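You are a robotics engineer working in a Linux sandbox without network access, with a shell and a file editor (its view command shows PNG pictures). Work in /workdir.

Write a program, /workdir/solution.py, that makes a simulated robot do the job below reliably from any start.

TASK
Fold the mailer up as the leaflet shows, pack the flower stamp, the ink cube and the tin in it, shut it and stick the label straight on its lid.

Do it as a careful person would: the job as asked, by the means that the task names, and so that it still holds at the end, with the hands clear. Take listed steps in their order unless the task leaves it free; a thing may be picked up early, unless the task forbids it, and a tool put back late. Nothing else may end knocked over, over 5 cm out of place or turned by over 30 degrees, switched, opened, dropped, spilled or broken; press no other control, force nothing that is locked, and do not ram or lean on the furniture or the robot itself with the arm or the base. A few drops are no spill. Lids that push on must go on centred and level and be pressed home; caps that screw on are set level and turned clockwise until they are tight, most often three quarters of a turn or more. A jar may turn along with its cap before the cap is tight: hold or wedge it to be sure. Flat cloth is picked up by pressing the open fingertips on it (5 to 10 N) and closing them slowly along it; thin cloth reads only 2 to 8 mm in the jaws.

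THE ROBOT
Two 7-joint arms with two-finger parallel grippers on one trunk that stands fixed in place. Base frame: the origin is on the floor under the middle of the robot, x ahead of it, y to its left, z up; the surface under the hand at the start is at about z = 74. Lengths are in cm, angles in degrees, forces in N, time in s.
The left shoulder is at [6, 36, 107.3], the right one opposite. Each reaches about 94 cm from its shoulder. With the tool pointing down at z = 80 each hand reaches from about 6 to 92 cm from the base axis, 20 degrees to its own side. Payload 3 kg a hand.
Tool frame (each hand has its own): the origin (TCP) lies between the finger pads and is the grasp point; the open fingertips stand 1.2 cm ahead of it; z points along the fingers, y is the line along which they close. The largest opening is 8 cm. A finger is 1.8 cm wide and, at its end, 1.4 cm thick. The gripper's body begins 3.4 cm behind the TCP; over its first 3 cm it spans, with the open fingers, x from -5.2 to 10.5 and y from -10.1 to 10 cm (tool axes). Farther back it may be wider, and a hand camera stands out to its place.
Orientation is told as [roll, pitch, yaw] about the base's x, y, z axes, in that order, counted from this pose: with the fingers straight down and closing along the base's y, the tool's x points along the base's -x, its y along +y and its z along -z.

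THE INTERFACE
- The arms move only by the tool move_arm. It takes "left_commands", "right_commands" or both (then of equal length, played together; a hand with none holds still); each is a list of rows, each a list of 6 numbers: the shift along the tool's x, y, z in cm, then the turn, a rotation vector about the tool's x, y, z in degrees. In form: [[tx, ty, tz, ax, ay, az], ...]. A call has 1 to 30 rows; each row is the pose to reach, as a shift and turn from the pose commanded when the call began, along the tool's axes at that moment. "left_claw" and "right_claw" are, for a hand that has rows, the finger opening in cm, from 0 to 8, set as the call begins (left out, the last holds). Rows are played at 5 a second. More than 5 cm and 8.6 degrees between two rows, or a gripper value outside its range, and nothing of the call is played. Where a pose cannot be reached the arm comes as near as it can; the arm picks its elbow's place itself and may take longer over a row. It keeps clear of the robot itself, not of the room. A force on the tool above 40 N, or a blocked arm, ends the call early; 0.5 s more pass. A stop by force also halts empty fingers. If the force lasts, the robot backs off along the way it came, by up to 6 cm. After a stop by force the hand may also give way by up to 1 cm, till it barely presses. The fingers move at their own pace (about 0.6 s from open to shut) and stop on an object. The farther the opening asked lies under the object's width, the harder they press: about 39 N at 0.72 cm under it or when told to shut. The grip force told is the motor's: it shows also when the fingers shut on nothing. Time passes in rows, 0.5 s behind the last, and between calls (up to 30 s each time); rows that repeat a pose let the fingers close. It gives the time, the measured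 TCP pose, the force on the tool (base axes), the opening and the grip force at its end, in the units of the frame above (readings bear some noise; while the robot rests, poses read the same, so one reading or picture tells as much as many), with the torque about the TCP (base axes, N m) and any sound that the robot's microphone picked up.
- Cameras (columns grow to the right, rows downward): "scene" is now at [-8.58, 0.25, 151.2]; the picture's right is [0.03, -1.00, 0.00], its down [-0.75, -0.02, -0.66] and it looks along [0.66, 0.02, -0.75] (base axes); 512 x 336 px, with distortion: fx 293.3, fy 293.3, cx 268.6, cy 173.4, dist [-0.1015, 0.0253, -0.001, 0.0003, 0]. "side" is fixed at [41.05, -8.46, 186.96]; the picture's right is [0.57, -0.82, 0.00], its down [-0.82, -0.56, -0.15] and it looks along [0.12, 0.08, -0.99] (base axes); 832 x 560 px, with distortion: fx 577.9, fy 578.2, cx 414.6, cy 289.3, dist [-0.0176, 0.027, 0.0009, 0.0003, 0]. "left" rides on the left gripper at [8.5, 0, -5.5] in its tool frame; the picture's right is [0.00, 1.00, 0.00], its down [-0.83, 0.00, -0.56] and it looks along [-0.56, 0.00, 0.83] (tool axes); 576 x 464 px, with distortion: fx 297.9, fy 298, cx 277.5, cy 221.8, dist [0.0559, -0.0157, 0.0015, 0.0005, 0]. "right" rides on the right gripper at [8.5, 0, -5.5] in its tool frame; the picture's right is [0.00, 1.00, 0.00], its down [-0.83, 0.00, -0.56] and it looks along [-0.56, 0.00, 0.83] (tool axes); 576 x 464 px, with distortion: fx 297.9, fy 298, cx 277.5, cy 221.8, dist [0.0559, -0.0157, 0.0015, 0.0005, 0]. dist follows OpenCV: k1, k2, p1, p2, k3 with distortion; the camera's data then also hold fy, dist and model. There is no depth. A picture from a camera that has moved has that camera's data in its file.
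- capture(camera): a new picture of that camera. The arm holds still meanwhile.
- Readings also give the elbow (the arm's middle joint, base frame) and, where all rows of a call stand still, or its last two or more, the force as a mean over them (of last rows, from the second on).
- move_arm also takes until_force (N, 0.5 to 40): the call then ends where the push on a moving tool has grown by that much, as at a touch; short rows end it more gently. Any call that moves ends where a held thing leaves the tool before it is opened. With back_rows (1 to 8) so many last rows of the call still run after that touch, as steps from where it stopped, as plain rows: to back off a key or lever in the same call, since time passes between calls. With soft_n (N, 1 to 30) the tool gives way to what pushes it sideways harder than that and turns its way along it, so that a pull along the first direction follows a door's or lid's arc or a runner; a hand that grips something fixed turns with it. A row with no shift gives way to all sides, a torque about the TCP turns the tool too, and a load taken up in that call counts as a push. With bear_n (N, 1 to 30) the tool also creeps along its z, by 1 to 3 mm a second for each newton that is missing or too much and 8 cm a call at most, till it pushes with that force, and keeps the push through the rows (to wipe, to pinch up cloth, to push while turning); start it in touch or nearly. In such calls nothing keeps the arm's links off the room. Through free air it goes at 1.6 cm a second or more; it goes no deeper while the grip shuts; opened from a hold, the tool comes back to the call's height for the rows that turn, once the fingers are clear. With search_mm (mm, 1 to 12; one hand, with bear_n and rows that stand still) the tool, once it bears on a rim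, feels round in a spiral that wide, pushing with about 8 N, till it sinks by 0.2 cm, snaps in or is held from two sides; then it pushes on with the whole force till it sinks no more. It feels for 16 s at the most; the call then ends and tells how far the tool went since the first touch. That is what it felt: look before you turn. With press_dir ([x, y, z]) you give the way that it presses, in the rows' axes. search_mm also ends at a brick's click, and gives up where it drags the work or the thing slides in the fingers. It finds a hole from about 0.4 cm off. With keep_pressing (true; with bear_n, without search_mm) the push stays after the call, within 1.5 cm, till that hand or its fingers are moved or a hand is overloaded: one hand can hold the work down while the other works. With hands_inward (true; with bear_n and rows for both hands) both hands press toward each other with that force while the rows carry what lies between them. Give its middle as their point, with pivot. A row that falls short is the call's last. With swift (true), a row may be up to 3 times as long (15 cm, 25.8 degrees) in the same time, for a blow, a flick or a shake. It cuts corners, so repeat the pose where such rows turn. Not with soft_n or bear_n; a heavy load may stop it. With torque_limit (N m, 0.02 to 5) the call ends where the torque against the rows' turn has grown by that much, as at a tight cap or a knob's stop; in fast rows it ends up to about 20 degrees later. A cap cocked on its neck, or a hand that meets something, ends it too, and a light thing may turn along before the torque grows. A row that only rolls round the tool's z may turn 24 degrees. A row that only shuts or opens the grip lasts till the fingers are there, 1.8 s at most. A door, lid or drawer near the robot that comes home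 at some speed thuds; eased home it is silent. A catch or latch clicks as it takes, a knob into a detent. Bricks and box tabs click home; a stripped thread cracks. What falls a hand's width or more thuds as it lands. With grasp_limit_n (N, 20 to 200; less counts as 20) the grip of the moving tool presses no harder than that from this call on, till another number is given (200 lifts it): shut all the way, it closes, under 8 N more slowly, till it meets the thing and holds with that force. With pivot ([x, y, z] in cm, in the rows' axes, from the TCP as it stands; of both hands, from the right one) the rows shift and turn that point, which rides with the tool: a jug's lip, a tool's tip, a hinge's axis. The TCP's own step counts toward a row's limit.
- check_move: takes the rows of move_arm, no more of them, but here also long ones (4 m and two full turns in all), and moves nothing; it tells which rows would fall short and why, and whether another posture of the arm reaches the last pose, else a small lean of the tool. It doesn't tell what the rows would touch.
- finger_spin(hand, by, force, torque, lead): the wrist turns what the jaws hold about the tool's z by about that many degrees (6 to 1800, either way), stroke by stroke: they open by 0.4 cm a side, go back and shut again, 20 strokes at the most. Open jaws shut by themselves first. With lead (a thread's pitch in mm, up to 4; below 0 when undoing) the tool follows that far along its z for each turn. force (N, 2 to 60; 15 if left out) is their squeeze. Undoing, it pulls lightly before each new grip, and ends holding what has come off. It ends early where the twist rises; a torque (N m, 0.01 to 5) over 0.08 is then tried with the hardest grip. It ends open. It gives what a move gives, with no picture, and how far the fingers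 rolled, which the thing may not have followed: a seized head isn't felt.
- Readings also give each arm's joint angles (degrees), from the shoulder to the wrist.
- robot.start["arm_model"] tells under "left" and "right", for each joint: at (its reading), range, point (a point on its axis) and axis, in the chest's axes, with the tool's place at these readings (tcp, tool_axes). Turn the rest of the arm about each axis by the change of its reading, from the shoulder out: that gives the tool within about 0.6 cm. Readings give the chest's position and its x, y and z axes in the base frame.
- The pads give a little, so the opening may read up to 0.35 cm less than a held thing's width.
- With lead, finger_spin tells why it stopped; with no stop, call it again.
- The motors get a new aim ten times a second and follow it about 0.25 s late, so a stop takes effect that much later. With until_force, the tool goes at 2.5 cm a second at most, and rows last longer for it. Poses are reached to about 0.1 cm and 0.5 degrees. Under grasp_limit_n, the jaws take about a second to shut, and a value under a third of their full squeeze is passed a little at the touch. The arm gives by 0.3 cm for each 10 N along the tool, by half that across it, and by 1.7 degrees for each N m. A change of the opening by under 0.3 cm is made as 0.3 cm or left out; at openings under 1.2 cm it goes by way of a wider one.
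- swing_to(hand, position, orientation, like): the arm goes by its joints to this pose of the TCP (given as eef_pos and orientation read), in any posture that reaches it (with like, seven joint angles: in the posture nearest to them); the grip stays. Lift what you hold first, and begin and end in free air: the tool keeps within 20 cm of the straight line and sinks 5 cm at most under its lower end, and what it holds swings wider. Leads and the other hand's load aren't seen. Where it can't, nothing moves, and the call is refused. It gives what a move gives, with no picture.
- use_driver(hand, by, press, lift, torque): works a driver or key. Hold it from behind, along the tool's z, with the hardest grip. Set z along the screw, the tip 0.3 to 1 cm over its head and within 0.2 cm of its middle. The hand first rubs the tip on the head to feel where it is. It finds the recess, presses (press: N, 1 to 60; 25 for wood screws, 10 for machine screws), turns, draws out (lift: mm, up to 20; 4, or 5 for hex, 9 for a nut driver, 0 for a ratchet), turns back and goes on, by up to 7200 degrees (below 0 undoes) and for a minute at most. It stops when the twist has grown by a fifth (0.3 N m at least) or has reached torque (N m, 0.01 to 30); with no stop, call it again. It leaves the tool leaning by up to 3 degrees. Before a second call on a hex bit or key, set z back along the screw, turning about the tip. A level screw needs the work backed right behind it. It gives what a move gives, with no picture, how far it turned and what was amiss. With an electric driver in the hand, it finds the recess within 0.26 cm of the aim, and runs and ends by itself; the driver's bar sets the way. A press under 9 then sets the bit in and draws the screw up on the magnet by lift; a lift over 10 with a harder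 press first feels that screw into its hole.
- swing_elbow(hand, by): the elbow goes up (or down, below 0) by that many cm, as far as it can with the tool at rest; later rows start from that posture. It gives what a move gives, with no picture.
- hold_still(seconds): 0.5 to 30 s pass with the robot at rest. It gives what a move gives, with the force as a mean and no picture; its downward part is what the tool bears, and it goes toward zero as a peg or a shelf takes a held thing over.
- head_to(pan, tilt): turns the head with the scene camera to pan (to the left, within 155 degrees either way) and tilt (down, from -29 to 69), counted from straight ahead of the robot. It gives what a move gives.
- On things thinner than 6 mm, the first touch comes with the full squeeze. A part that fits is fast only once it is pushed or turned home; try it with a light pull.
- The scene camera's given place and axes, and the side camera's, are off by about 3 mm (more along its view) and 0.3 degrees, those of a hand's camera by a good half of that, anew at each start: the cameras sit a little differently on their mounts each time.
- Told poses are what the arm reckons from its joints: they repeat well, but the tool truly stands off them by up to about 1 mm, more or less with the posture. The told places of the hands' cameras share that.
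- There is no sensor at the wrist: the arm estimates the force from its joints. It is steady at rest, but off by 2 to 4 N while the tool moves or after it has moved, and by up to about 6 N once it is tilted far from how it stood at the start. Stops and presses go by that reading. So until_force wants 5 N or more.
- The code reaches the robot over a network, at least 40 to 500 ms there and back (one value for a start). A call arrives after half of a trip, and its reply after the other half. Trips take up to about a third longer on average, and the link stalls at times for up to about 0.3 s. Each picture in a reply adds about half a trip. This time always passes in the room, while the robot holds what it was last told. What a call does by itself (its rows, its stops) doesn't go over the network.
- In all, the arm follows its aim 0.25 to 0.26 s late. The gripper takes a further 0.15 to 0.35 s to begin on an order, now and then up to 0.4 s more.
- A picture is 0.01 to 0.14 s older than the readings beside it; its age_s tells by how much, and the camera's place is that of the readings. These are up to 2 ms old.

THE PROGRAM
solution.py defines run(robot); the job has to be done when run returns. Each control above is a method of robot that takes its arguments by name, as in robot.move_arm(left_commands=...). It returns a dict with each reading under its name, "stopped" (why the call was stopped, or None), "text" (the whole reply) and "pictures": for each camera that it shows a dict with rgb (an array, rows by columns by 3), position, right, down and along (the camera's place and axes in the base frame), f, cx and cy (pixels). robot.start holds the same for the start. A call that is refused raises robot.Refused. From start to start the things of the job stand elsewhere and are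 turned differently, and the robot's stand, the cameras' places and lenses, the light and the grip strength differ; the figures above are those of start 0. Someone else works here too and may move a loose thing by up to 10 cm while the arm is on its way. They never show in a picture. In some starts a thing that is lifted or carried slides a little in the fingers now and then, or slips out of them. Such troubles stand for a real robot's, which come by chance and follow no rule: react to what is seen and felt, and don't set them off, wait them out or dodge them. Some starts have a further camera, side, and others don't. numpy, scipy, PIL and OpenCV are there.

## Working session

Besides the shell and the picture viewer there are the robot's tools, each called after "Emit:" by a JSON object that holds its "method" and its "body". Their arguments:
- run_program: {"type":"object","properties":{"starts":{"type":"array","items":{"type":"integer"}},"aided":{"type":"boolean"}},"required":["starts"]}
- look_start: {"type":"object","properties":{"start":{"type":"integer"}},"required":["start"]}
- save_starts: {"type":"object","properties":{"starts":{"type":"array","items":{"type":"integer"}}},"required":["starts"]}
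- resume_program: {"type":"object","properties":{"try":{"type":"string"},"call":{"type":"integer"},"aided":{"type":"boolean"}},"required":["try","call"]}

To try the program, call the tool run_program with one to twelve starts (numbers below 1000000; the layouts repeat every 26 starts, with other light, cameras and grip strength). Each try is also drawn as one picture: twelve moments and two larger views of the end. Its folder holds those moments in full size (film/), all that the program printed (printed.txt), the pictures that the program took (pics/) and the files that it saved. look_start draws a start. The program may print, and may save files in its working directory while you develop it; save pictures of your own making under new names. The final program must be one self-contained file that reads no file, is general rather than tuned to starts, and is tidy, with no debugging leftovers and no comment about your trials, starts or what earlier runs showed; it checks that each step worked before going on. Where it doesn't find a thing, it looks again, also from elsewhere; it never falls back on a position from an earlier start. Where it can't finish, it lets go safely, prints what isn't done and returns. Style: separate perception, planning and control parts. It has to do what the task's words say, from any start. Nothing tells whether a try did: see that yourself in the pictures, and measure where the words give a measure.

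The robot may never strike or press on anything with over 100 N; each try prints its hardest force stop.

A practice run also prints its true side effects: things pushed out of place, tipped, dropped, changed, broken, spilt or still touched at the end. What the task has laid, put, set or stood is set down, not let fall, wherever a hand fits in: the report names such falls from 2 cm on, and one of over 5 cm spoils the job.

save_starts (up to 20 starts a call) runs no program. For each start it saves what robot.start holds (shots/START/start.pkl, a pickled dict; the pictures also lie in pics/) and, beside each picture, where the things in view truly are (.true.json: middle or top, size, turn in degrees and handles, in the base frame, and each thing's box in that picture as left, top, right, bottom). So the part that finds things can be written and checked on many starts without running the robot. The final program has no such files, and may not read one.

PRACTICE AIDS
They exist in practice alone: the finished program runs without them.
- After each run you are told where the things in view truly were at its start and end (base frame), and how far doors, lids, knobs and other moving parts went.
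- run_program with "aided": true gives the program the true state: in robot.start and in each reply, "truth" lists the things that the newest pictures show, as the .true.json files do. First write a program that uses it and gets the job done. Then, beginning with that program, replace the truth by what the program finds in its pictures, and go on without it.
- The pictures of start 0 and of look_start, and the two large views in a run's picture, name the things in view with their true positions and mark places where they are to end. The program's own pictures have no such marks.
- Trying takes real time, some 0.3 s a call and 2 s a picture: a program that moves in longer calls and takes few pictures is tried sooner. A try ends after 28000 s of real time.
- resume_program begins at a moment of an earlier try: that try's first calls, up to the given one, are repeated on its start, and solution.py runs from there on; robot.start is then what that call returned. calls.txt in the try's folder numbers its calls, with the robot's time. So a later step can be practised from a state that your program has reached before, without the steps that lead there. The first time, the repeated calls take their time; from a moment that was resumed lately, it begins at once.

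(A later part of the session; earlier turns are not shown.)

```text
truly, at the start (base frame, cm): mailer middle [40.3, 1.4, 74.1], turned -90.0 degrees; flower stamp middle [45.5, 33.7, 75.8], turned -159.0 degrees; mailer inside top [40.7, 1.4, 74.2], turned -90.0 degrees; ink cube middle [43.1, 41.7, 75.8], turned -169.0 degrees; tin middle [40.7, 49.6, 75.7], turned -163.0 degrees; label middle [48.8, -22.0, 81.5], turned -106.0 degrees; project board middle [43.1, 41.7, 74.4], turned -163.0 degrees; mailer lid middle [58.0, 1.3, 74.1], turned to -0.0 degrees (shut 90.0, open 0.0); mailer right lid wing middle [58.2, -8.8, 74.1], turned to 0.0 degrees (shut 90.0, open 0.0); mailer tuck flap middle [66.6, 1.3, 74.1], turned to -0.0 degrees (shut 90.0, open 0.0); mailer back wall middle [49.2, 1.3, 74.1], turned to -0.0 degrees (shut 90.0, open 0.0); mailer right back ear middle [49.0, -9.6, 74.1], turned to 0.0 degrees (shut 90.0, open 0.0); leaflet middle [83.8, 2.8, 87.3], turned -91.0 degrees; mailer left lid wing middle [58.2, 11.4, 74.1], turned to 0.0 degrees (shut 90.0, open 0.0); label feeder middle [53.0, -23.1, 77.7], turned -106.0 degrees; mailer left back ear middle [49.1, 12.3, 74.1], turned to 0.0 degrees (shut 90.0, open 0.0)
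truly, at the end (base frame, cm): mailer middle [52.1, 12.9, 74.1], turned -124.0 degrees; flower stamp middle [48.6, 12.5, 75.1], turned -123.0 degrees; mailer inside top [52.4, 12.6, 74.2], turned -124.0 degrees; ink cube middle [51.9, 17.1, 75.1], turned -125.0 degrees; tin middle [54.1, 12.4, 75.0], turned -157.0 degrees; label middle [48.8, -22.0, 81.5], turned -106.0 degrees; mailer tuck flap middle [46.6, 16.5, 85.5], turned to 52.0 degrees (shut 90.0, open 0.0); mailer left lid wing middle [55.9, 19.3, 81.5], turned to 96.5 degrees (shut 90.0, open 0.0); mailer right lid wing middle [47.4, 6.9, 81.5], turned to 94.4 degrees (shut 90.0, open 0.0); mailer left wall top middle [56.8, 19.8, 80.3], turned to 90.8 degrees (shut 90.0, open 0.0); mailer right wall top middle [47.4, 5.9, 80.3], turned to 86.4 degrees (shut 90.0, open 0.0); mailer lid middle [52.8, 12.4, 83.4], turned to 56.2 degrees (shut 90.0, open 0.0); mailer left front ear middle [54.1, 21.6, 77.0], turned to 89.5 degrees (shut 90.0, open 0.0); mailer right back ear middle [50.0, 4.1, 77.0], turned to 89.5 degrees (shut 90.0, open 0.0); mailer left outer wall middle [56.9, 20.0, 77.2], turned to 89.6 degrees (shut 90.0, open 0.0); mailer left inner wall middle [56.6, 19.5, 77.2], turned to 88.6 degrees (shut 90.0, open 0.0)
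truly, parts that move: mailer lid turns from 90 (shut) to 0 (open) degrees: -0 at the start, -3.7 to 87.9 on the way, 56.2 at the end; mailer right lid wing turns from 90 (shut) to 0 (open) degrees: 0 at the start, -1 to 161.6 on the way, 94.4 at the end; mailer tuck flap turns from 90 (shut) to 0 (open) degrees: -0 at the start, -0 to 114 on the way, 52 at the end; mailer back wall turns from 90 (shut) to 0 (open) degrees: -0 at the start, -0 to 147.9 on the way, 91.2 at the end; mailer right back ear turns from 90 (shut) to 0 (open) degrees: 0 at the start, -15.7 to 153.7 on the way, 89.5 at the end; mailer left lid wing turns from 90 (shut) to 0 (open) degrees: 0 at the start, -1.4 to 164.7 on the way, 96.5 at the end; mailer left back ear turns from 90 (shut) to 0 (open) degrees: 0 at the start, -15.7 to 149.2 on the way, 89.5 at the end; mailer left inner wall turns from 90 (shut) to 0 (open) degrees: 0 at the start, -0.1 to 140.7 on the way, 88.6 at the end

start 146: the program ran to its end; ended at 885 s after 403 calls; force stops 0; side effects: kit label is still touched; picture: runs/072_start146/film.png
truly, at the start (base frame, cm): mailer middle [41.3, 7.2, 74.1], turned -102.0 degrees; flower stamp middle [45.6, 50.7, 75.8], turned -8.0 degrees; mailer inside top [41.7, 7.2, 74.2], turned -102.0 degrees; ink cube middle [43.8, 42.6, 75.8], turned -18.0 degrees; tin middle [42.0, 34.5, 75.7], turned -12.0 degrees; label middle [45.3, -25.3, 81.5], turned -67.0 degrees; project board middle [43.8, 42.6, 74.4], turned -12.0 degrees; mailer lid middle [58.7, 3.5, 74.1], turned to 0.0 degrees (shut 90.0, open 0.0); leaflet middle [83.0, 5.0, 87.3], turned -90.0 degrees; mailer tuck flap middle [67.0, 1.7, 74.1], turned to -0.0 degrees (shut 90.0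, open 0.0); mailer right lid wing middle [56.8, -6.4, 74.1], turned to 0.0 degrees (shut 90.0, open 0.0); mailer left inner wall middle [45.1, 25.1, 74.1], turned to 0.0 degrees (shut 90.0, open 0.0); mailer back wall middle [50.1, 5.4, 74.1], turned to -0.0 degrees (shut 90.0, open 0.0); mailer left lid wing middle [61.0, 13.4, 74.1], turned to 0.0 degrees (shut 90.0, open 0.0); mailer right back ear middle [47.6, -5.3, 74.1], turned to 0.0 degrees (shut 90.0, open 0.0); mailer left wall top middle [44.5, 21.9, 74.1], turned to 0.0 degrees (shut 90.0, open 0.0)
truly, at the end (base frame, cm): mailer middle [46.8, 16.6, 74.1], turned -95.0 degrees; flower stamp middle [43.8, 14.5, 75.1], turned 86.0 degrees; mailer inside top [47.2, 16.5, 74.2], turned -95.0 degrees; ink cube middle [44.5, 19.9, 75.1], turned -5.0 degrees; tin middle [48.4, 17.2, 75.0], turned 25.0 degrees; label middle [47.4, -24.4, 93.2], turned -67.0 degrees; label feeder middle [49.2, -23.7, 77.7], turned -67.0 degrees; project board middle [41.2, 44.4, 74.4], turned -11.0 degrees; mailer left wall top middle [47.5, 24.9, 80.3], turned to 95.6 degrees (shut 90.0, open 0.0); mailer left outer wall middle [47.6, 25.1, 77.2], turned to 89.6 degrees (shut 90.0, open 0.0); mailer left front ear middle [44.3, 25.2, 77.1], turned to 89.5 degrees (shut 90.0, open 0.0); mailer left inner wall middle [47.5, 24.6, 77.2], turned to 83.8 degrees (shut 90.0, open 0.0); mailer left lid wing middle [47.4, 23.9, 77.8], turned to 98.7 degrees (shut 90.0, open 0.0); mailer left back ear middle [50.8, 24.6, 77.0], turned to 89.5 degrees (shut 90.0, open 0.0); dabber middle [54.5, -50.5, 77.4], turned 90.0 degrees; mailer lid middle [46.8, 16.6, 80.1], turned to 91.5 degrees (shut 90.0, open 0.0)
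truly, parts that move: mailer lid turns from 90 (shut) to 0 (open) degrees: 0 at the start, -4.3 to 91.5 on the way, 91.5 at the end; mailer tuck flap turns from 90 (shut) to 0 (open) degrees: -0 at the start, -0 to 113.7 on the way, 88.1 at the end; mailer right lid wing turns from 90 (shut) to 0 (open) degrees: 0 at the start, -1.3 to 164.6 on the way, 96.4 at the end; mailer left inner wall turns from 90 (shut) to 0 (open) degrees: 0 at the start, 0 to 138.6 on the way, 83.8 at the end; mailer back wall turns from 90 (shut) to 0 (open) degrees: -0 at the start, -0 to 147.2 on the way, 90.6 at the end; mailer left lid wing turns from 90 (shut) to 0 (open) degrees: 0 at the start, -1.4 to 168.2 on the way, 98.7 at the end; mailer right back ear turns from 90 (shut) to 0 (open) degrees: 0 at the start, -13.8 to 157.3 on the way, 89.5 at the end; mailer left wall top turns from 90 (shut) to 0 (open) degrees: 0 at the start, -4 to 96.3 on the way, 95.6 at the end

start 131: the program ran to its end; ended at 977 s after 398 calls; force stops 1, the hardest at 40 N; side effects: none; picture: runs/072_start131/film.png
truly, at the start (base frame, cm): mailer middle [60.8, -3.3, 74.1], turned -19.0 degrees; flower stamp middle [55.2, 48.6, 75.8], turned 38.0 degrees; mailer inside top [60.9, -2.9, 74.2], turned -19.0 degrees; ink cube middle [59.9, 41.8, 75.8], turned 28.0 degrees; tin middle [64.6, 35.0, 75.7], turned 34.0 degrees; label middle [59.7, -28.0, 81.5], turned -90.0 degrees; mailer front wall middle [57.9, -11.7, 74.1], turned to 0.0 degrees (shut 90.0, open 0.0); label feeder middle [64.0, -28.0, 77.7], turned -90.0 degrees; mailer left front ear middle [47.6, -8.1, 74.1], turned to -0.0 degrees (shut 90.0, open 0.0); mailer right front ear middle [68.3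, -15.1, 74.1], turned to -0.0 degrees (shut 90.0, open 0.0); mailer left outer wall middle [49.7, 0.5, 74.1], turned to -0.0 degrees (shut 90.0, open 0.0); mailer right outer wall middle [71.9, -7.1, 74.1], turned to -0.0 degrees (shut 90.0, open 0.0); mailer left wall top middle [46.6, 1.5, 74.1], turned to 0.0 degrees (shut 90.0, open 0.0); mailer right wall top middle [75.0, -8.1, 74.1], turned to 0.0 degrees (shut 90.0, open 0.0); project board middle [59.9, 41.8, 74.4], turned 34.0 degrees; mailer back wall middle [63.7, 5.2, 74.1], turned to -0.0 degrees (shut 90.0, open 0.0)
truly, at the end (base frame, cm): mailer middle [47.2, 11.2, 74.1], turned -94.0 degrees; flower stamp middle [43.9, 9.0, 75.1], turned 86.0 degrees; mailer inside top [47.6, 11.2, 74.2], turned -94.0 degrees; ink cube middle [44.3, 14.6, 75.1], turned 86.0 degrees; tin middle [48.6, 11.8, 75.0], turned 71.0 degrees; label middle [47.2, 9.4, 80.2], turned -93.0 degrees; mailer lid middle [47.3, 11.2, 80.1], turned to 91.4 degrees (shut 90.0, open 0.0); mailer right wall top middle [46.7, 2.8, 80.3], turned to 85.0 degrees (shut 90.0, open 0.0); mailer right lid wing middle [46.7, 3.7, 77.8], turned to 96.5 degrees (shut 90.0, open 0.0); mailer back wall middle [53.0, 10.8, 77.2], turned to 90.6 degrees (shut 90.0, open 0.0); mailer left wall top middle [47.8, 19.5, 80.3], turned to 90.6 degrees (shut 90.0, open 0.0); mailer right inner wall middle [46.7, 3.1, 77.3], turned to 94.3 degrees (shut 90.0, open 0.0); mailer right outer wall middle [46.7, 2.6, 77.2], turned to 89.6 degrees (shut 90.0, open 0.0); mailer right back ear middle [49.9, 2.6, 77.0], turned to 89.5 degrees (shut 90.0, open 0.0); mailer tuck flap middle [41.6, 11.5, 77.1], turned to 88.1 degrees (shut 90.0, open 0.0); mailer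 front wall middle [41.4, 11.6, 77.2], turned to 89.5 degrees (shut 90.0, open 0.0)
truly, parts that move: mailer front wall turns from 90 (shut) to 0 (open) degrees: 0 at the start, 0 to 144.9 on the way, 89.5 at the end; mailer left front ear turns from 90 (shut) to 0 (open) degrees: -0 at the start, -8.3 to 155.3 on the way, 89.5 at the end; mailer right front ear turns from 90 (shut) to 0 (open) degrees: -0 at the start, -8.3 to 159 on the way, 89.5 at the end; mailer left outer wall turns from 90 (shut) to 0 (open) degrees: -0 at the start, -0.5 to 90.5 on the way, 89.6 at the end; mailer right outer wall turns from 90 (shut) to 0 (open) degrees: -0 at the start, -2.6 to 90.5 on the way, 89.6 at the end; mailer left wall top turns from 90 (shut) to 0 (open) degrees: 0 at the start, -3.2 to 92.3 on the way, 90.6 at the end; mailer right wall top turns from 90 (shut) to 0 (open) degrees: 0 at the start, -3.5 to 89.7 on the way, 85 at the end; mailer back wall turns from 90 (shut) to 0 (open) degrees: -0 at the start, -0 to 146.1 on the way, 90.6 at the end

start 140: the program ran to its end; ended at 962 s after 410 calls; force stops 1, the hardest at 40 N; side effects: none; picture: runs/072_start140/film.png
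truly, at the start (base frame, cm): mailer middle [54.7, 5.3, 74.1], turned -77.0 degrees; flower stamp middle [72.3, 36.7, 75.8], turned -87.0 degrees; mailer inside top [55.1, 5.4, 74.2], turned -77.0 degrees; ink cube middle [64.0, 36.9, 75.8], turned -97.0 degrees; tin middle [55.7, 37.2, 75.7], turned -91.0 degrees; label middle [66.1, -26.6, 81.5], turned -113.0 degrees; mailer right inner wall middle [58.9, -12.5, 74.1], turned to 0.0 degrees (shut 90.0, open 0.0); mailer right wall top middle [58.1, -9.3, 74.1], turned to 0.0 degrees (shut 90.0, open 0.0); mailer right outer wall middle [57.4, -6.1, 74.1], turned to -0.0 degrees (shut 90.0, open 0.0); label feeder middle [70.0, -28.3, 77.7], turned -113.0 degrees; mailer right front ear middle [48.6, -7.3, 74.1], turned to -0.0 degrees (shut 90.0, open 0.0); mailer right back ear middle [65.8, -3.4, 74.1], turned to 0.0 degrees (shut 90.0, open 0.0); mailer left inner wall middle [50.6, 23.1, 74.1], turned to 0.0 degrees (shut 90.0, open 0.0); mailer left wall top middle [51.3, 19.9, 74.1], turned to 0.0 degrees (shut 90.0, open 0.0); project board middle [64.0, 36.9, 74.4], turned -91.0 degrees; mailer right lid wing middle [74.5, -0.5, 74.1], turned to 0.0 degrees (shut 90.0, open 0.0)
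truly, at the end (base frame, cm): mailer middle [47.9, 0.6, 74.1], turned -91.0 degrees; flower stamp middle [45.5, -1.4, 75.1], turned -88.0 degrees; mailer inside top [48.3, 0.6, 74.2], turned -91.0 degrees; ink cube middle [45.7, 3.9, 75.1], turned -90.0 degrees; tin middle [49.8, 1.5, 75.0], turned -52.0 degrees; label middle [47.9, -1.5, 80.2], turned -91.0 degrees; mailer lid middle [47.9, 0.6, 80.1], turned to 91.5 degrees (shut 90.0, open 0.0); mailer right wall top middle [47.8, -7.7, 80.3], turned to 96.0 degrees (shut 90.0, open 0.0); mailer right lid wing middle [47.8, -6.8, 77.8], turned to 97.4 degrees (shut 90.0, open 0.0); mailer back wall middle [53.7, 0.6, 77.2], turned to 90.6 degrees (shut 90.0, open 0.0); mailer left wall top middle [48.0, 9.0, 80.3], turned to 86.8 degrees (shut 90.0, open 0.0); mailer right inner wall middle [47.8, -7.5, 77.2], turned to 83.3 degrees (shut 90.0, open 0.0); mailer right outer wall middle [47.8, -8.0, 77.2], turned to 89.6 degrees (shut 90.0, open 0.0); mailer tuck flap middle [42.2, 0.7, 77.1], turned to 88.1 degrees (shut 90.0, open 0.0); mailer front wall middle [42.0, 0.7, 77.2], turned to 89.5 degrees (shut 90.0, open 0.0); mailer right front ear middle [44.5, -7.7, 77.1], turned to 89.5 degrees (shut 90.0, open 0.0)
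truly, parts that move: mailer right inner wall turns from 90 (shut) to 0 (open) degrees: 0 at the start, -0.4 to 142.4 on the way, 83.3 at the end; mailer right wall top turns from 90 (shut) to 0 (open) degrees: 0 at the start, -3.7 to 97 on the way, 96 at the end; mailer right outer wall turns from 90 (shut) to 0 (open) degrees: -0 at the start, -2.8 to 90.4 on the way, 89.6 at the end; mailer right front ear turns from 90 (shut) to 0 (open) degrees: -0 at the start, -14.1 to 161.1 on the way, 89.5 at the end; mailer right back ear turns from 90 (shut) to 0 (open) degrees: 0 at the start, -12 to 154.3 on the way, 89.5 at the end; mailer left inner wall turns from 90 (shut) to 0 (open) degrees: 0 at the start, 0 to 139.3 on the way, 92.4 at the end; mailer left wall top turns from 90 (shut) to 0 (open) degrees: 0 at the start, -3.4 to 88.8 on the way, 86.8 at the end; mailer right lid wing turns from 90 (shut) to 0 (open) degrees: 0 at the start, -1.3 to 167.4 on the way, 97.4 at the end

start 144: the program ran to its end; ended at 941 s after 402 calls; force stops 0; side effects: none; picture: runs/072_start144/film.png
truly, at the start (base frame, cm): mailer middle [44.8, -5.2, 74.1], turned -59.0 degrees; flower stamp middle [39.2, 26.6, 75.8], turned 114.0 degrees; mailer inside top [45.1, -5.0, 74.2], turned -59.0 degrees; ink cube middle [47.0, 29.4, 75.8], turned 104.0 degrees; tin middle [54.8, 32.3, 75.7], turned 110.0 degrees; label middle [51.3, -36.6, 81.5], turned -110.0 degrees; mailer right inner wall middle [54.2, -20.9, 74.1], turned to 0.0 degrees (shut 90.0, open 0.0); mailer right wall top middle [52.5, -18.1, 74.1], turned to 0.0 degrees (shut 90.0, open 0.0); mailer right outer wall middle [50.8, -15.3, 74.1], turned to -0.0 degrees (shut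 90.0, open 0.0); mailer right back ear middle [58.0, -10.1, 74.1], turned to 0.0 degrees (shut 90.0, open 0.0); label feeder middle [55.4, -38.1, 77.7], turned -110.0 degrees; mailer right front ear middle [42.9, -19.1, 74.1], turned to -0.0 degrees (shut 90.0, open 0.0); mailer right lid wing middle [65.4, -4.6, 74.1], turned to 0.0 degrees (shut 90.0, open 0.0); project board middle [47.0, 29.4, 74.4], turned 110.0 degrees; mailer back wall middle [52.5, -0.6, 74.1], turned to -0.0 degrees (shut 90.0, open 0.0); mailer front wall middle [37.2, -9.8, 74.1], turned to 0.0 degrees (shut 90.0, open 0.0)
truly, at the end (base frame, cm): mailer middle [46.3, 4.0, 74.1], turned -95.0 degrees; flower stamp middle [43.4, 2.2, 75.1], turned 85.0 degrees; mailer inside top [46.7, 4.0, 74.2], turned -95.0 degrees; ink cube middle [44.0, 7.3, 75.1], turned 175.0 degrees; tin middle [48.2, 4.7, 75.0], turned 144.0 degrees; label middle [46.0, 2.2, 80.2], turned -94.0 degrees; mailer lid middle [46.3, 4.0, 80.1], turned to 91.5 degrees (shut 90.0, open 0.0); mailer right wall top middle [45.6, -4.3, 80.3], turned to 95.9 degrees (shut 90.0, open 0.0); mailer right lid wing middle [45.6, -3.4, 77.8], turned to 98.1 degrees (shut 90.0, open 0.0); mailer back wall middle [52.1, 3.5, 77.2], turned to 90.6 degrees (shut 90.0, open 0.0); mailer left wall top middle [47.0, 12.3, 80.3], turned to 87.2 degrees (shut 90.0, open 0.0); mailer right inner wall middle [45.6, -4.1, 77.2], turned to 83.4 degrees (shut 90.0, open 0.0); mailer right outer wall middle [45.5, -4.6, 77.2], turned to 89.6 degrees (shut 90.0, open 0.0); mailer tuck flap middle [40.6, 4.5, 77.1], turned to 88.1 degrees (shut 90.0, open 0.0); mailer front wall middle [40.4, 4.5, 77.2], turned to 89.5 degrees (shut 90.0,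 open 0.0); mailer right front ear middle [42.3, -4.1, 77.1], turned to 89.5 degrees (shut 90.0, open 0.0)
truly, parts that move: mailer right inner wall turns from 90 (shut) to 0 (open) degrees: 0 at the start, 0 to 143 on the way, 83.4 at the end; mailer right wall top turns from 90 (shut) to 0 (open) degrees: 0 at the start, -3.4 to 96.8 on the way, 95.9 at the end; mailer right outer wall turns from 90 (shut) to 0 (open) degrees: -0 at the start, -1.7 to 90.4 on the way, 89.6 at the end; mailer right back ear turns from 90 (shut) to 0 (open) degrees: 0 at the start, -11.6 to 154.8 on the way, 89.5 at the end; mailer right front ear turns from 90 (shut) to 0 (open) degrees: -0 at the start, -11.4 to 160 on the way, 89.5 at the end; mailer right lid wing turns from 90 (shut) to 0 (open) degrees: 0 at the start, -1.3 to 167 on the way, 98.1 at the end; mailer back wall turns from 90 (shut) to 0 (open) degrees: -0 at the start, -0 to 146.1 on the way, 90.6 at the end; mailer front wall turns from 90 (shut) to 0 (open) degrees: 0 at the start, 0 to 146.4 on the way, 89.5 at the end

start 151: the program ran to its end; ended at 942 s after 447 calls; force stops 10, the hardest at 52 N; side effects: none; picture: runs/072_start151/film.png
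truly, at the start (base frame, cm): mailer middle [49.6, -4.2, 74.1], turned -116.0 degrees; flower stamp middle [71.8, 29.5, 75.8], turned -80.0 degrees; mailer inside top [50.0, -4.4, 74.2], turned -116.0 degrees; ink cube middle [63.6, 28.6, 75.8], turned -90.0 degrees; tin middle [55.3, 27.8, 75.7], turned -84.0 degrees; label middle [55.9, -31.4, 81.5], turned -108.0 degrees; mailer back wall middle [57.6, -8.2, 74.1], turned to -0.0 degrees (shut 90.0, open 0.0); mailer right back ear middle [52.6, -17.9, 74.1], turned to 0.0 degrees (shut 90.0, open 0.0); mailer lid middle [65.5, -12.2, 74.1], turned to 0.0 degrees (shut 90.0, open 0.0); mailer right lid wing middle [61.2, -21.3, 74.1], turned to 0.0 degrees (shut 90.0, open 0.0); project board middle [63.6, 28.6, 74.4], turned -84.0 degrees; mailer right outer wall middle [44.4, -14.7, 74.1], turned to -0.0 degrees (shut 90.0, open 0.0); label feeder middle [60.0, -32.7, 77.7], turned -108.0 degrees; mailer right wall top middle [42.9, -17.7, 74.1], turned to 0.0 degrees (shut 90.0, open 0.0); mailer left back ear middle [62.4, 1.6, 74.1], turned to 0.0 degrees (shut 90.0, open 0.0); mailer left inner wall middle [57.8, 12.2, 74.1], turned to 0.0 degrees (shut 90.0, open 0.0)
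truly, at the end (base frame, cm): mailer middle [46.3, 8.3, 74.1], turned -104.0 degrees; flower stamp middle [42.2, 7.0, 75.1], turned -103.0 degrees; mailer inside top [46.7, 8.2, 74.2], turned -104.0 degrees; ink cube middle [44.7, 11.9, 75.1], turned -103.0 degrees; tin middle [48.5, 8.9, 75.0], turned -55.0 degrees; label middle [55.9, -31.4, 81.5], turned -108.0 degrees; mailer left wall top middle [48.4, 16.4, 80.3], turned to 95.1 degrees (shut 90.0, open 0.0); mailer right wall top middle [44.2, 0.2, 80.3], turned to 95.6 degrees (shut 90.0, open 0.0); mailer left lid wing middle [48.1, 15.5, 77.7], turned to 96.4 degrees (shut 90.0, open 0.0); mailer left outer wall middle [48.5, 16.6, 77.2], turned to 89.6 degrees (shut 90.0, open 0.0); mailer left inner wall middle [48.3, 16.1, 77.2], turned to 84.2 degrees (shut 90.0, open 0.0); mailer right back ear middle [47.3, -0.6, 77.0], turned to 89.5 degrees (shut 90.0, open 0.0); mailer left front ear middle [45.2, 17.2, 77.1], turned to 89.5 degrees (shut 90.0, open 0.0); mailer tuck flap middle [40.6, 9.7, 82.6], turned to -88.7 degrees (shut 90.0, open 0.0); mailer left back ear middle [51.5, 15.6, 77.0], turned to 89.5 degrees (shut 90.0, open 0.0); mailer right lid wing middle [44.4, 1.1, 77.7], turned to 97.2 degrees (shut 90.0, open 0.0)
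truly, parts that move: mailer back wall turns from 90 (shut) to 0 (open) degrees: -0 at the start, -0 to 145.8 on the way, 91.2 at the end; mailer right back ear turns from 90 (shut) to 0 (open) degrees: 0 at the start, -10.8 to 153.9 on the way, 89.5 at the end; mailer lid turns from 90 (shut) to 0 (open) degrees: 0 at the start, -4.7 to 91.5 on the way, 91.5 at the end; mailer right lid wing turns from 90 (shut) to 0 (open) degrees: 0 at the start, -1.3 to 166.1 on the way, 97.2 at the end; mailer right outer wall turns from 90 (shut) to 0 (open) degrees: -0 at the start, -1.4 to 90.5 on the way, 89.6 at the end; mailer right wall top turns from 90 (shut) to 0 (open) degrees: 0 at the start, -3.4 to 97.1 on the way, 95.6 at the end; mailer left back ear turns from 90 (shut) to 0 (open) degrees: 0 at the start, -10.8 to 151.8 on the way, 89.5 at the end; mailer left inner wall turns from 90 (shut) to 0 (open) degrees: 0 at the start, -0.1 to 137.8 on the way, 84.2 at the end
```

```bash
cd /workdir; for s in 134 138 149 143 132 135 153 146 131 140 144 151; do echo "--- $s"; grep -E "RETRY|TROUBLE|SLIPPED|BAD LOOK|UNWIND|label at|efused|grasp" runs/072_start$s/log.txt | cut -c1-260; done
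```

```text
--- 134
   TROUBLE ['persist', 'attempt', 'raise_by_inner_wall', 'pinch_inner_wall', '<run_path>.Trouble: the inner wall is not where it should be'] [[-64, 85, 61, 143, -117, 31, 10], [-52, 58, 70, 139, -81, 53, 77]]
   RETRY the right side did not rise
   UNWIND
   TROUBLE ['go_aside', 'go', 'go', 'move', '<run_path>.Trouble: a move was cut short', 'persist', 'attempt', 'rock_side', 'go_aside', 'swing_aside', '<run_path>.Trouble: the right arm could not be swung aside'] [[-68, 87, 57, 146, -126, 28, 11], [-50, 54, 85,
   BAD LOOK
   BAD LOOK
   RETRY the right side did not lock
   TROUBLE ['persist', 'attempt', 'roll_side', 'hold_against', 'hold_wall', 'press_down', '<run_path>.Trouble: the left hand felt nothing under it'] [[-32, 72, 65, 128, -128, 32, 59], [-53, 66, 102, 125, -63, 86, -16]]
   BAD LOOK
   BAD LOOK
   RETRY the right side did not lock
   TROUBLE ['persist', 'attempt', 'roll_side', 'hold_against', 'hold_wall', 'press_down', '<run_path>.Trouble: the left hand felt nothing under it'] [[-28, 61, 65, 134, -133, 36, 83], [-77, 73, 106, 129, -67, 91, -35]]
   BAD LOOK
   BAD LOOK
   RETRY the right side did not lock
   TROUBLE ['persist', 'attempt', 'roll_side', 'hold_against', 'hold_wall', 'press_down', '<run_path>.Trouble: the left hand felt nothing under it'] [[-23, 60, 66, 135, -132, 47, 97], [-75, 72, 106, 131, -65, 90, -31]]
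   BAD LOOK
   BAD LOOK
   RETRY the right side did not lock
   TROUBLE ['run', '<module>', 'fold_side', 'lock_side', 'persist', '<run_path>.Trouble: the right side did not lock'] [[-51, 58, 99, 122, -58, 80, -19], [-76, 72, 107, 132, -65, 90, -30]]
--- 138
   BAD LOOK
   BAD LOOK
   TROUBLE ['persist', '<lambda>', 'sweep_wing', 'hold_wall', 'press_down', '<run_path>.Trouble: the right hand felt nothing under it'] [[-72, 59, 104, 131, -57, 79, -29], [-54, 75, 63, 140, -116, 25, 22]]
   RETRY the lid's left wing is not folded in
   TROUBLE ['persist', 'attempt', 'lower_lid', 'go', 'go', 'move', '<run_path>.Trouble: a move was cut short'] [[-57, 40, 82, 154, -68, 43, -38], [-24, 52, 70, 151, -139, 56, 106]]
   RETRY the lid does not stay shut
   TROUBLE ['persist', 'attempt', 'refold_tuck', 'go', 'go', 'move', '<run_path>.Trouble: a move was cut short'] [[-70, 38, 100, 154, -46, 54, -44], [-29, 57, 69, 151, -146, 50, 100]]
   RETRY the lid does not stay shut
   RETRY the lid does not stay shut
   TROUBLE ['run', '<module>', 'shut_lid', 'persist', '<run_path>.Trouble: the lid does not stay shut'] [[-102, 51, 123, 151, -43, 69, -36], [-66, 52, 110, 140, -51, 73, -14]]
--- 149
652 SLIPPED:tin[-29.6 -13.1   1.7]/0/-17 ink[-19.2  -2.7   1.4]/18/-38 flo[ 2.4 -3.1  1.1]/0/0 None  | l p=[-17.17  -3.62   9.68] F=[1.4 2.6 0. ] w=0.0 q=[-68  45  79 150 -71  47  71]
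   RETRY the lid's right wing is not folded in
   BAD LOOK
   RETRY the lid's left wing is not folded in
   grasp (np.float64(0.6124083891474181), 'left', 0)
   refused                       ^^^^^^^^^^^^^^^^^^^^^^^^^^^^^^^^^^^^^^
Refused: it found no way there; nothing moved
   RETRY label
   grasp (np.float64(0.7967133478109434), 'right', 0)
   label at (array([0.13, 0.09, 0.  ]), np.float64(0.4999999999999839))
--- 143
   RETRY the front wall did not rise
   TROUBLE ['persist', '<lambda>', 'lift_front', 'feel_edge', "<run_path>.Trouble: a panel's edge was not felt"] [[-20, 25, 31, 155, -76, 13, 69], [-14, 83, 66, 97, -50, 53, -102]]
   RETRY the front wall did not rise
   BAD LOOK
   BAD LOOK
   TROUBLE ['persist', 'attempt', 'press_lid', '<run_path>.Trouble: the tuck flap stands on the front wall'] [[-64, 45, 75, 149, -73, 45, -18], [-22, 70, 68, 113, -74, 35, -7]]
   RETRY the lid does not stay shut
   RETRY the lid does not stay shut
   RETRY the lid does not stay shut
   TROUBLE ['run', '<module>', 'shut_lid', 'persist', '<run_path>.Trouble: the lid does not stay shut'] [[-87, 40, 101, 129, -43, 67, -53], [-38, 48, 87, 111, -51, 74, -24]]
--- 132
   refused                       ^^^^^^^^^^^^^^^^^^^^^^^^^^^^^^^^^^^^^^
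Refused: it found no way there; nothing moved
   RETRY the lid does not stay shut
   RETRY the lid does not stay shut
   RETRY the lid does not stay shut
   TROUBLE ['run', '<module>', 'shut_lid', 'persist', '<run_path>.Trouble: the lid does not stay shut'] [[-73, 36, 100, 129, -40, 64, -41], [-64, 43, 97, 126, -47, 69, -33]]
--- 135
   grasp (np.float64(0.32954142096203665), 'right', 0)
   label at (array([0.03, 0.25, 0.  ]), np.float64(-0.9999999999999997))
--- 153
   RETRY the lid does not stay shut
   RETRY the lid does not stay shut
   RETRY the lid does not stay shut
   TROUBLE ['run', '<module>', 'shut', 'shut_lid', 'persist', '<run_path>.Trouble: the lid does not stay shut'] [[-91, 35, 103, 131, -39, 63, -54], [-40, 48, 88, 112, -51, 74, -23]]
--- 146
   grasp (np.float64(0.42262252425596414), 'left', 0)
   refused                       ^^^^^^^^^^^^^^^^^^^^^^^^^^^^^^^^^^^^^^
Refused: it found no way there; nothing moved
   RETRY label
   grasp (np.float64(0.7210253769735644), 'left', 14)
   refused                       ^^^^^^^^^^^^^^^^^^^^^^^^^^^^^^^^^^^^^^
Refused: it found no way there; nothing moved
   RETRY label
   grasp (np.float64(0.7981678159882196), 'right', 14)
   refused                       ^^^^^^^^^^^^^^^^^^^^^^^^^^^^^^^^^^^^^^
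Refused: it found no way there; nothing moved
   refused                       ^^^^^^^^^^^^^^^^^^^^^^^^^^^^^^^^^^^^^^
Refused: it found no way there; nothing moved
   TROUBLE ['run', '<module>', 'stick_label', 'fetch_label', 'peel_label', '<run_path>.Trouble: the lid is out of reach'] [[-110, 57, 101, 143, -60, 70, 25], [35, -21, -23, 162, 123, 18, -47]]
--- 131
   grasp (np.float64(0.26083834022208274), 'left', 0)
   label at (array([-0.03, -0.3 ,  0.  ]), np.float64(1.4999999999999871))
--- 140
   TROUBLE ['persist', 'attempt', 'raise_by_inner_wall', 'pinch_inner_wall', '<run_path>.Trouble: the inner wall is not in the jaws'] [[-66, 82, 65, 145, -112, 32, 9], [-49, 59, 70, 136, -80, 54, 76]]
   RETRY the right side did not rise
   grasp (np.float64(0.12354057932169463), 'left', 0)
   label at (array([0.25, 0.  , 0.  ]), np.float64(0.50000000000001))
--- 144
   grasp (np.float64(0.10161901029504097), 'left', 0)
   label at (array([-0.16, -0.46,  0.  ]), np.float64(-0.5000000000000007))
--- 151
   TROUBLE ['persist', 'attempt', 'raise_by_inner_wall', 'pinch_inner_wall', '<run_path>.Trouble: the inner wall is not in the jaws'] [[-78, 74, 62, 150, -103, 24, -5], [-36, 60, 68, 129, -77, 55, 83]]
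   RETRY the right side did not rise
   TROUBLE ['persist', 'attempt', 'lower_lid', 'go', 'go', 'move', '<run_path>.Trouble: a move was cut short'] [[-50, 45, 75, 144, -69, 47, -12], [-42, 71, 64, 134, -126, 23, 40]]
   RETRY the lid does not stay shut
   TROUBLE ['persist', 'attempt', 'lower_lid', 'go', 'go', 'move', '<run_path>.Trouble: a move was cut short'] [[-49, 32, 75, 150, -62, 35, -7], [-39, 67, 62, 134, -121, 18, 35]]
   RETRY the lid does not stay shut
   RETRY the lid does not stay shut
   TROUBLE ['run', '<module>', 'shut_lid', 'persist', '<run_path>.Trouble: the lid does not stay shut'] [[-87, 44, 107, 136, -45, 69, -42], [-55, 51, 98, 125, -52, 74, -21]]
```

```bash
cd /workdir && cat src/bd_poses.py
```

```text
# ---------------------------------------------------------------------------
# Planning: poses of the hands, in the blank's frame unless they are given a thing's pose
# ---------------------------------------------------------------------------

SIDE = {'left': -1.0, 'right': 1.0}         # along the blank's x, as it lies for the work
EAR_OPENING = 6.0
FLAP = 6.3                                  # from a side flap's edge to the crease that it is lifted round
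PINCH, DEEP_PINCH = 1.2, 2.4                # from the inner wall's edge to the TCP
LID_TOP = HEIGHT + 0.2
LABEL_LEAN = 52                             # as flat as the table lets the hand lie
LABEL_X = 2.0                               # the leaflet shows the label this far right of the lid's middle
PEEL_BAR = -1.35                            # where the label leaves the feeder, from the label's middle
LABEL_POSTURES = (('left', (60, 55, -4, 75, -65, 35, 15), (64, 20, -9, 135, -100, 33, 58)),     # at the feeder, over the lid
                  ('right', (20, 22, -20, 138, 140, 28, -60), (47, 19, 3, 138, -105, 35, -123)),
                  ('right', (5, 20, 0, 140, -135, 30, -110), (47, 19, 3, 138, -105, 35, -123)))
Grasp = namedtuple('Grasp', 'strain hand skew pinching laying')
Item = namedtuple('Item', 'width height period place')      # period: degrees between two grips that are alike
ITEMS = {'flower stamp': Item(5.0, 1.8, 180, (2.2, -3.05)),
         'ink cube': Item(3.4, 1.8, 90, (-3.1, -3.05)),
         'tin': Item(4.4, 1.7, 10, (-0.8, 1.35))}


def looking(target, camera, height, slant):
    """A pose that high over the target from which the hand camera sees it at that slant."""
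    return tool(target + ((height + 5.5) * np.tan(np.radians(slant)) - 8.5) * unit(camera) + height * Z, camera)


def side_views(box):
    """For both hands, a way to where their cameras see the whole mailer."""
    return {hand: [looking(box @ (0, 4, 0), sign * Y, 28, 38)] for hand, sign in OUTWARD.items()}


def waiting_pose(box, hand, like):
    """A pose in free air on the hand's own side of the blank, turned as `like` is."""
    camera = turn(Z, lean_and_yaw(box.R @ like.R, hand)[1]) @ -X
    place = vec(np.clip(box.p[0], 48, 56), box.p[1] + 29 * OUTWARD[hand], box.p[2] + 22)
    return box.inverse() @ tool(place, camera)


def board_hold(board):
    """Fingertips between the things on the board."""
    spot = max(board @ [(0, y, 1) for y in (-4.2, 4.2)], key=lambda spot: np.linalg.norm(spot[:2] - SHOULDER['left']))
    return tool(spot, max((sign * board.R[:, 1] for sign in (1, -1)), key=lambda v: v @ vec(-0.5, 1, 0)), at=(0, 0, TIP))


def edge_ways(on_edge, length, beyond, floor, last):
    """Three ways for a fingertip that presses on a flat panel's edge: up with that edge, round behind the
    panel when it has sprung back, and over till the panel is folded by `last`."""
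    def on_arc(angle, radius, under=0.0):
        a = np.radians(angle)
        return on_edge(radius * np.cos(a) - beyond, floor + radius * np.sin(a) - under)

    up = [on_arc(a, length - np.interp(a, [0, 8, 25, 45, 64], [0.35, 0.35, 0.5, 0.5, 0.35])) for a in steps(0, 64, 4)]
    behind = [on_arc(62, length + 1), on_arc(35, length + 1.5), on_arc(15, length + 1.2), on_arc(15, length + 0.7, 0.9)]
    over = [on_arc(a, np.interp(a, [70, 100], [length, length - 1.2]), np.interp(a, [15, 25, 70, 100], [0.9, 1.2, 1.2, 0]))
            for a in steps(10, last, 7)]
    return up + up[-1:] * 5, behind, over


def front_lift(box):
    """For the flat blank as it lies: the hand that lifts the front wall, the other hand's hold on the base, and
    on_edge(out, height), which puts the lifting fingertip that far from the crease and that high."""
    worker = 'right' if box.R[1, 1] > -0.05 else 'left'
    outward, ahead, _ = box.R.T @ (OUTWARD[worker] * Y)
    x = 5.0 * np.sign(outward) if abs(outward) > 0.5 else -3.0 * np.sign(box.R[0, 0])
    hold = standing(tool((x - 4.5 * outward, 3.4, 0), Y, (-14 * outward, 30), at=(FINGER, 0, TIP)), 0, CARD + 1)

    def on_edge(out, height):
        lean = np.interp(out, [1.0, 4.0], [17, 0]) * vec(outward, min(1.3 * ahead, 0))
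        pose = tool((x, -DEPTH - out, height), -Y, lean, at=(-FINGER, 0, TIP))
        return pose.shifted(-THICK * abs(np.sin(np.radians(lean[0]))) * Z)

    return worker, hold, on_edge


def front_grip(lean):
    """Pinches the front wall and holds it upright."""
    return tool((5.0, -DEPTH, HEIGHT - 1.2), X, (lean, 0))


def carried_base(grip, angle):
    """The grip on the front wall, with the base folded up from the back wall by that angle."""
    return grip.turned(FRONT_CREASE, X, 0.7 * angle).turned(BACK_CREASE, X, -angle)


def back_hold():
    return standing(tool((-9.0, 11.5, 0), Y, (-3, 33), at=(FINGER, 0, TIP)), 0, CARD + 1)


def flap_hold(hand):
    """On the left the hand keeps off the lid's wing, on the right it keeps off the feeder."""
    s = SIDE[hand]
    return standing(tool((-18.5 if hand == 'left' else 17.0, -1.0, 0), s * X, (s * 12, 0), at=(FINGER, 0, TIP)), 5.5, CARD + 1)


def front_push(angle, opening):
    """The outside of a finger against the front wall. Open jaws keep the hand off the back wall."""
    a = np.radians(angle)
    radius, under = np.interp(angle, [70, 100], [FRONT, 5.0]), np.interp(angle, [70, 100], [1.1, 0])
    return tool((4.0, -DEPTH - radius * np.cos(a), radius * np.sin(a) - under + CARD), X, (10, 0),
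                at=(0, -opening / 2 - THICK, TIP))


def behind_tuck(angle):
    """Fingers behind the far end of the back wall, lid and tuck flap, while these are still in one plane."""
    a = np.radians(angle)
    return tool((3.0, DEPTH + 23.4 * np.cos(a), 23.4 * np.sin(a) - 2.6), Y, (0, np.interp(angle, [55, 85], [0, 48])),
                at=(-FINGER, 0, TIP))


def back_push(angle):
    point = on_panel({'back': angle}, 'back', 3.0, DEPTH + 5.3, -CARD / 2)
    return tool(point, Y, (0, np.interp(angle, [86, 148], [48, 5])), at=(-FINGER, 0, TIP))


def ear_push(hand, wall, angle):
    """A finger behind an ear that is folded by `angle`. At the back the hand leans past the lid's wing.
    The finger first slides toward the crease: else it tips the wall over till the ear's edge jams on the flap."""
    s, name = SIDE[hand], f'{hand} {wall} ear'

    def along(*values):
        return np.interp(angle, [-16, 0, 25, 50, 70, 95, 125, 150], values)

    if wall == 'back':
        skew, radius = along(93, 93, 86, 74, 62, 52, 38, 20), along(5.1, 5.1, 4.7, 4.3, 4.2, 4.2, 4.4, 4.6)
        outward, ahead = along(28, 28, 31, 33, 34, 34, 29, 14), along(-5, 1, 3, 0, -2, -3, -6, -10)
    else:
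        skew, radius = along(-38, -36, -30, -24, -18, -12, -10, -10), along(4.4, 4.4, 3.8, 3.5, 3.8, 4.3, 4.6, 4.7)
        outward, ahead = along(6, 6, 8, 10, 10, 12, 14, 15), along(-6, -6, -6, -4, -2, 0, 2, 4)
    panel = panel_poses({wall: along(84, 84, 84, 84, 84, 84, 82, 79), name: angle})[name]
    point = panel @ vec(s * (EAR_X + radius), (1 if wall == 'back' else -1) * (DEPTH + 2.4), 0)
    pose = tool((*point[:2], 2.4), turn(Z, s * skew) @ -Y, (s * outward, ahead), at=(0, -s * EAR_OPENING / 2, TIP))
    inward = unit(panel.R[:, 2] * (1, 1, 0))
    return pose.shifted(-FINGER * abs(inward @ pose.R[:, 0]) * inward)


def behind_wing(hand, angle):
    """A finger behind the lid's flat wing, with the back wall at that angle."""
    s = SIDE[hand]
    point = on_panel({'back': angle}, f'{hand} wing', s * 11.8, 19.5, -CARD / 2)
    return tool(point, s * X, (s * 35, 0), at=(0, -s * 4.0, TIP))


def before_front(hand, gap, height=4.2):
    s = SIDE[hand]
    return tool((s * 7.0, -DEPTH - gap, height), -Y, at=(-FINGER, -s * EAR_OPENING / 2, TIP))


def wall_finger(hand, out, height, opening=0.0, lean=0.0, across=THICK):
    """Jaws across a side wall, with the corner of the fingertips that lies `across` inward of the
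    inner pad at that distance from the middle and that height."""
    s = SIDE[hand]
    return tool((s * out, -1.0, height), -Y, (s * lean, 0), at=(0, s * (opening / 2 + across), TIP))


def behind_side(hand, out, height, opening, lean=0.0):
    """Jaws across a side wall, the outer pad against its outside."""
    return wall_finger(hand, out + CARD / 2, height, opening, lean, -opening)


def side_push(hand, angle):
    a = np.radians(angle)
    return behind_side(hand, WIDTH + 5.3 * np.cos(a), 5.3 * np.sin(a), 5.0, 40)


def inner_grip(hand, angle, depth):
    """Pinches a side's inner wall that far from its edge, with the outer wall raised by that angle (from 4 on)."""
    def inner_wall(outer):
        folds = {f'{hand} outer': outer, f'{hand} top': 6, f'{hand} inner': 80 - 0.8 * (outer - 4)}
        return panel_poses(folds)[f'{hand} inner']

    grip = tool(inner_wall(4) @ vec(SIDE[hand] * (FLAP_EDGE - depth), -1.0, CARD / 2), -Y)
    return inner_wall(angle) @ inner_wall(4).inverse() @ grip


def unbending_way(hand):
    """A deep pinch on the inner wall that turns it from sloping outward to past upright, and presses the outer wall down."""
    def grip(outer, slope):
        folds = {f'{hand} outer': outer, f'{hand} inner': slope - outer}
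        return tool(on_panel(folds, f'{hand} inner', s * (FLAP_EDGE - DEEP_PINCH), -1.0), -Y, (s * (90 - slope), 0))

    s = SIDE[hand]
    return [grip(outer, slope) for outer, slope in np.linspace((28, 48), (5, 100), 10)]


def wall_hold(hand):
    """Fingertips over the top of a finished side wall, the hand turned clear of the lid's wing."""
    s = SIDE[hand]
    outward = turn(Z, -s * 15) @ (s * X)
    return tool((s * (WIDTH - 0.235), -3.8, SIDE_TOP + 1), outward, 38 * outward[:2], at=(FINGER, 0, TIP))


def off_wall(hand):
    """On the way from that hold. A hand that went on leaning would fold its arm up against the shoulder."""
    return righted(wall_hold(hand).shifted(vec(SIDE[hand] * 6, 0, 4)), 0.55)


def top_at(place, name, board):
    """The point over that place where a thing's top is, standing on the board or on the table."""
    on_board = np.all(abs((board.inverse() @ vec(*place[:2], 0))[:2]) < np.divide(BOARD_SIZE, 2))
    return vec(*place[:2], (BOARD_TOP if on_board else TABLE) + ITEMS[name].height)


def searching_pose(near, box):
    """The left hand's camera over a point, with the hand within reach and clear of the upright lid."""
    pose = looking(near, vec(-0.6, 0.8, 0), 24, 26)
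    return pose.shifted(vec(max(46 - pose.p[0], 0), max(box.p[1] + 22 - pose.p[1], 0), 0))


def item_grip(name, item):
    """The left hand's grip on a thing. Close to its shoulder the arm reaches only with the hand leaning outward."""
    outward = (item.p - (*SHOULDER['left'], 0)) * (1, 1, 0)
    lean = np.clip(2.5 * (31.5 - np.linalg.norm(outward)), 0, 20)
    facing = outward if lean > 0 else vec(-0.8, 0.6, 0)
    camera = max((turn(Z, item.yaw + 90 + a) @ X for a in range(0, 360, ITEMS[name].period)), key=lambda v: v @ facing)
    return tool(item.p - 1.1 * Z, camera, lean * unit(outward)[:2], at=(0, 0, TIP))


def beside_box(height):
    """From here a hand passes in front of the lid's wing into the box."""
    return tool((-25.5, -3.5, height), -Y, at=(0, 0, TIP))


def in_box(name):
    """Holds a thing over its place, as low as the walls let the hand come. At the back it leans off the lid."""
    x, y = ITEMS[name].place
    return tool((x, y, 2.2), -Y, (0, -9), at=(0, 0, TIP)) if y > 0 else tool((x, y, 1.95), -Y, at=(0, 0, TIP))


def over_base(point):
    return abs(point[0]) < WIDTH and abs(point[1]) < DEPTH


def wing_push(hand, angle):
    """A finger behind a wing of the upright lid, which gives way a little."""
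    s, a = SIDE[hand], np.radians(angle)
    give = np.interp(angle, [0, 20, 50, 90, 120, 150], [0, 0.8, 0.6, 0, -0.4, -1.0])
    radius = np.interp(angle, [0, 60, 90, 120], [4.3, 4.3, 4.6, 4.3])
    point = vec(s * (WING_X + radius * np.cos(a)), DEPTH - radius * np.sin(a) - give, HEIGHT + 5.5)
    return tool(point, -Y, (s * 75, 0), at=(FINGER * np.interp(angle, [70, 110], [1, -1]), -s * THICK, TIP))


def on_tuck(hand, lid, tuck, lean, along, across):
    """Shut jaws on the tuck flap, `along` from its crease. The fingertips touch it `across` ahead of their middle."""
    s = SIDE[hand]
    point = on_panel({'back': 90, 'lid': lid, 'tuck': tuck}, 'tuck', s * 3.3, 23.51 + along, -CARD / 2)
    return tool(point, s * X, (0, -lean), at=(0, -s * across, TIP))


def tuck_ways(hand):
    """Four ways. The first tilts the lid, the second brings the fingertips onto the tuck flap's edge, the third
    folds the flap by pushing that edge toward the lid's hinge. The last lowers the lid and leads the flap inside
    the front wall: a finger's tip holds the flap in while its shoulder bears on the crease."""
    creasing = (22, 13, 13), (17, 28, 16), (12, 45, 16), (9, 62, 16), (8, 80, 16), (9, 97, 16)
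    lowering = ((15, 108, 10, 3.9), (20, 112, -5, 3.8), (30, 113, -20, 3.7), (38, 113, -13, 3.6), (46, 114, -7, 3.4),
                (54, 116, -2, 3.2), (60, 116, 0, 3.0), (66, 112, 0, 2.8), (73, 103, 0, 2.7))
    return ([on_tuck(hand, lid, max(lid / 5, 0), 0, TUCK - 1, -THICK) for lid in steps(-21, 27, 6)],
            [on_tuck(hand, 24, 4, 8, TUCK, -0.35)],
            [on_tuck(hand, *fold, TUCK, -0.35) for fold in creasing],
            [on_tuck(hand, *fold, THICK).shifted(0.25 * Y) for fold in lowering])


def before_tuck(hand, lid, tuck):
    """A finger's side before the edge of a tuck flap that has stayed outside."""
    s = SIDE[hand]
    edge = on_panel({'back': 90, 'lid': lid, 'tuck': tuck}, 'tuck', s * 3.3, 23.51 + TUCK)
    return tool(edge + vec(0, -1.5, -1.5), s * X, (0, 12), at=(0, -s * THICK, TIP))


def on_lid(hand, angle):
    s = SIDE[hand]
    point = on_panel({'back': 90, 'lid': angle}, 'lid', s * 6.6, 20.0, -CARD / 2)
    return tool(point, s * X, (s * 28, 0), at=(FINGER, s * THICK, TIP))


def over_label(point, skew):
    """Jaws on a label that runs along y, leaning toward its near end and turned sideways in their own plane by `skew`."""
    pose = tool(point, -X, (0, -LABEL_LEAN), at=(0, 0, TIP))
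    return pose.turned(np.asarray(point, float), pose.R[:, 1], skew)


def label_pinch(label, skew, height, along=-2.6):
    return label @ over_label((0, along, height), skew)


def label_peel(label, skew, length):
    """Holds the label's free end with that length peeled off the feeder."""
    slope = np.radians(np.interp(length, [0, 2], [38, 52]))
    return label_pinch(label, skew, (1.6 + length) * np.sin(slope), PEEL_BAR + length - (1.6 + length) * np.cos(slope))


def label_laid(skew, height):
    """Holds the label's near end that high over the lid, while its far end stays on its place."""
    reach = np.sqrt(6.7 ** 2 - (1.08 * height) ** 2)
    return over_label((LABEL_X, 4.0 - reach, LID_TOP + height), skew)


def label_swings(label, box, skew):
    """The poses in free air to which the arm is swung: before the feeder and over the lid."""
    return label_pinch(label, skew, 14, -4.6), box @ label_laid(skew, 6).shifted(8 * Z)


def label_grasps(limbs, label, box):
    """The ways to take the label and to lay it, those that strain the arm least first."""
    def rated(skew, hand, pinching, laying):
        at_feeder, over_lid = label_swings(label, box, skew)
        poses = ((at_feeder, pinching), (label_peel(label, skew, 0), pinching),
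                 (over_lid, laying), (box @ label_laid(skew, 2).shifted(-3 * Y), laying))
        strain = max(limbs[hand].strain(pose, like) for pose, like in poses)
        return Grasp(strain + 0.014 * abs(skew) + 0.1 * (hand == 'right'), hand, skew, pinching, laying)

    return sorted(rated(skew, *posture) for skew in (0, -14, 14) for posture in LABEL_POSTURES)


def label_pin(hand):
    return standing(tool((LABEL_X, 2.0, 0), Y, (SIDE[hand] * 8, 20), at=(FINGER, 0, TIP)), 0, LID_TOP + 1)
```

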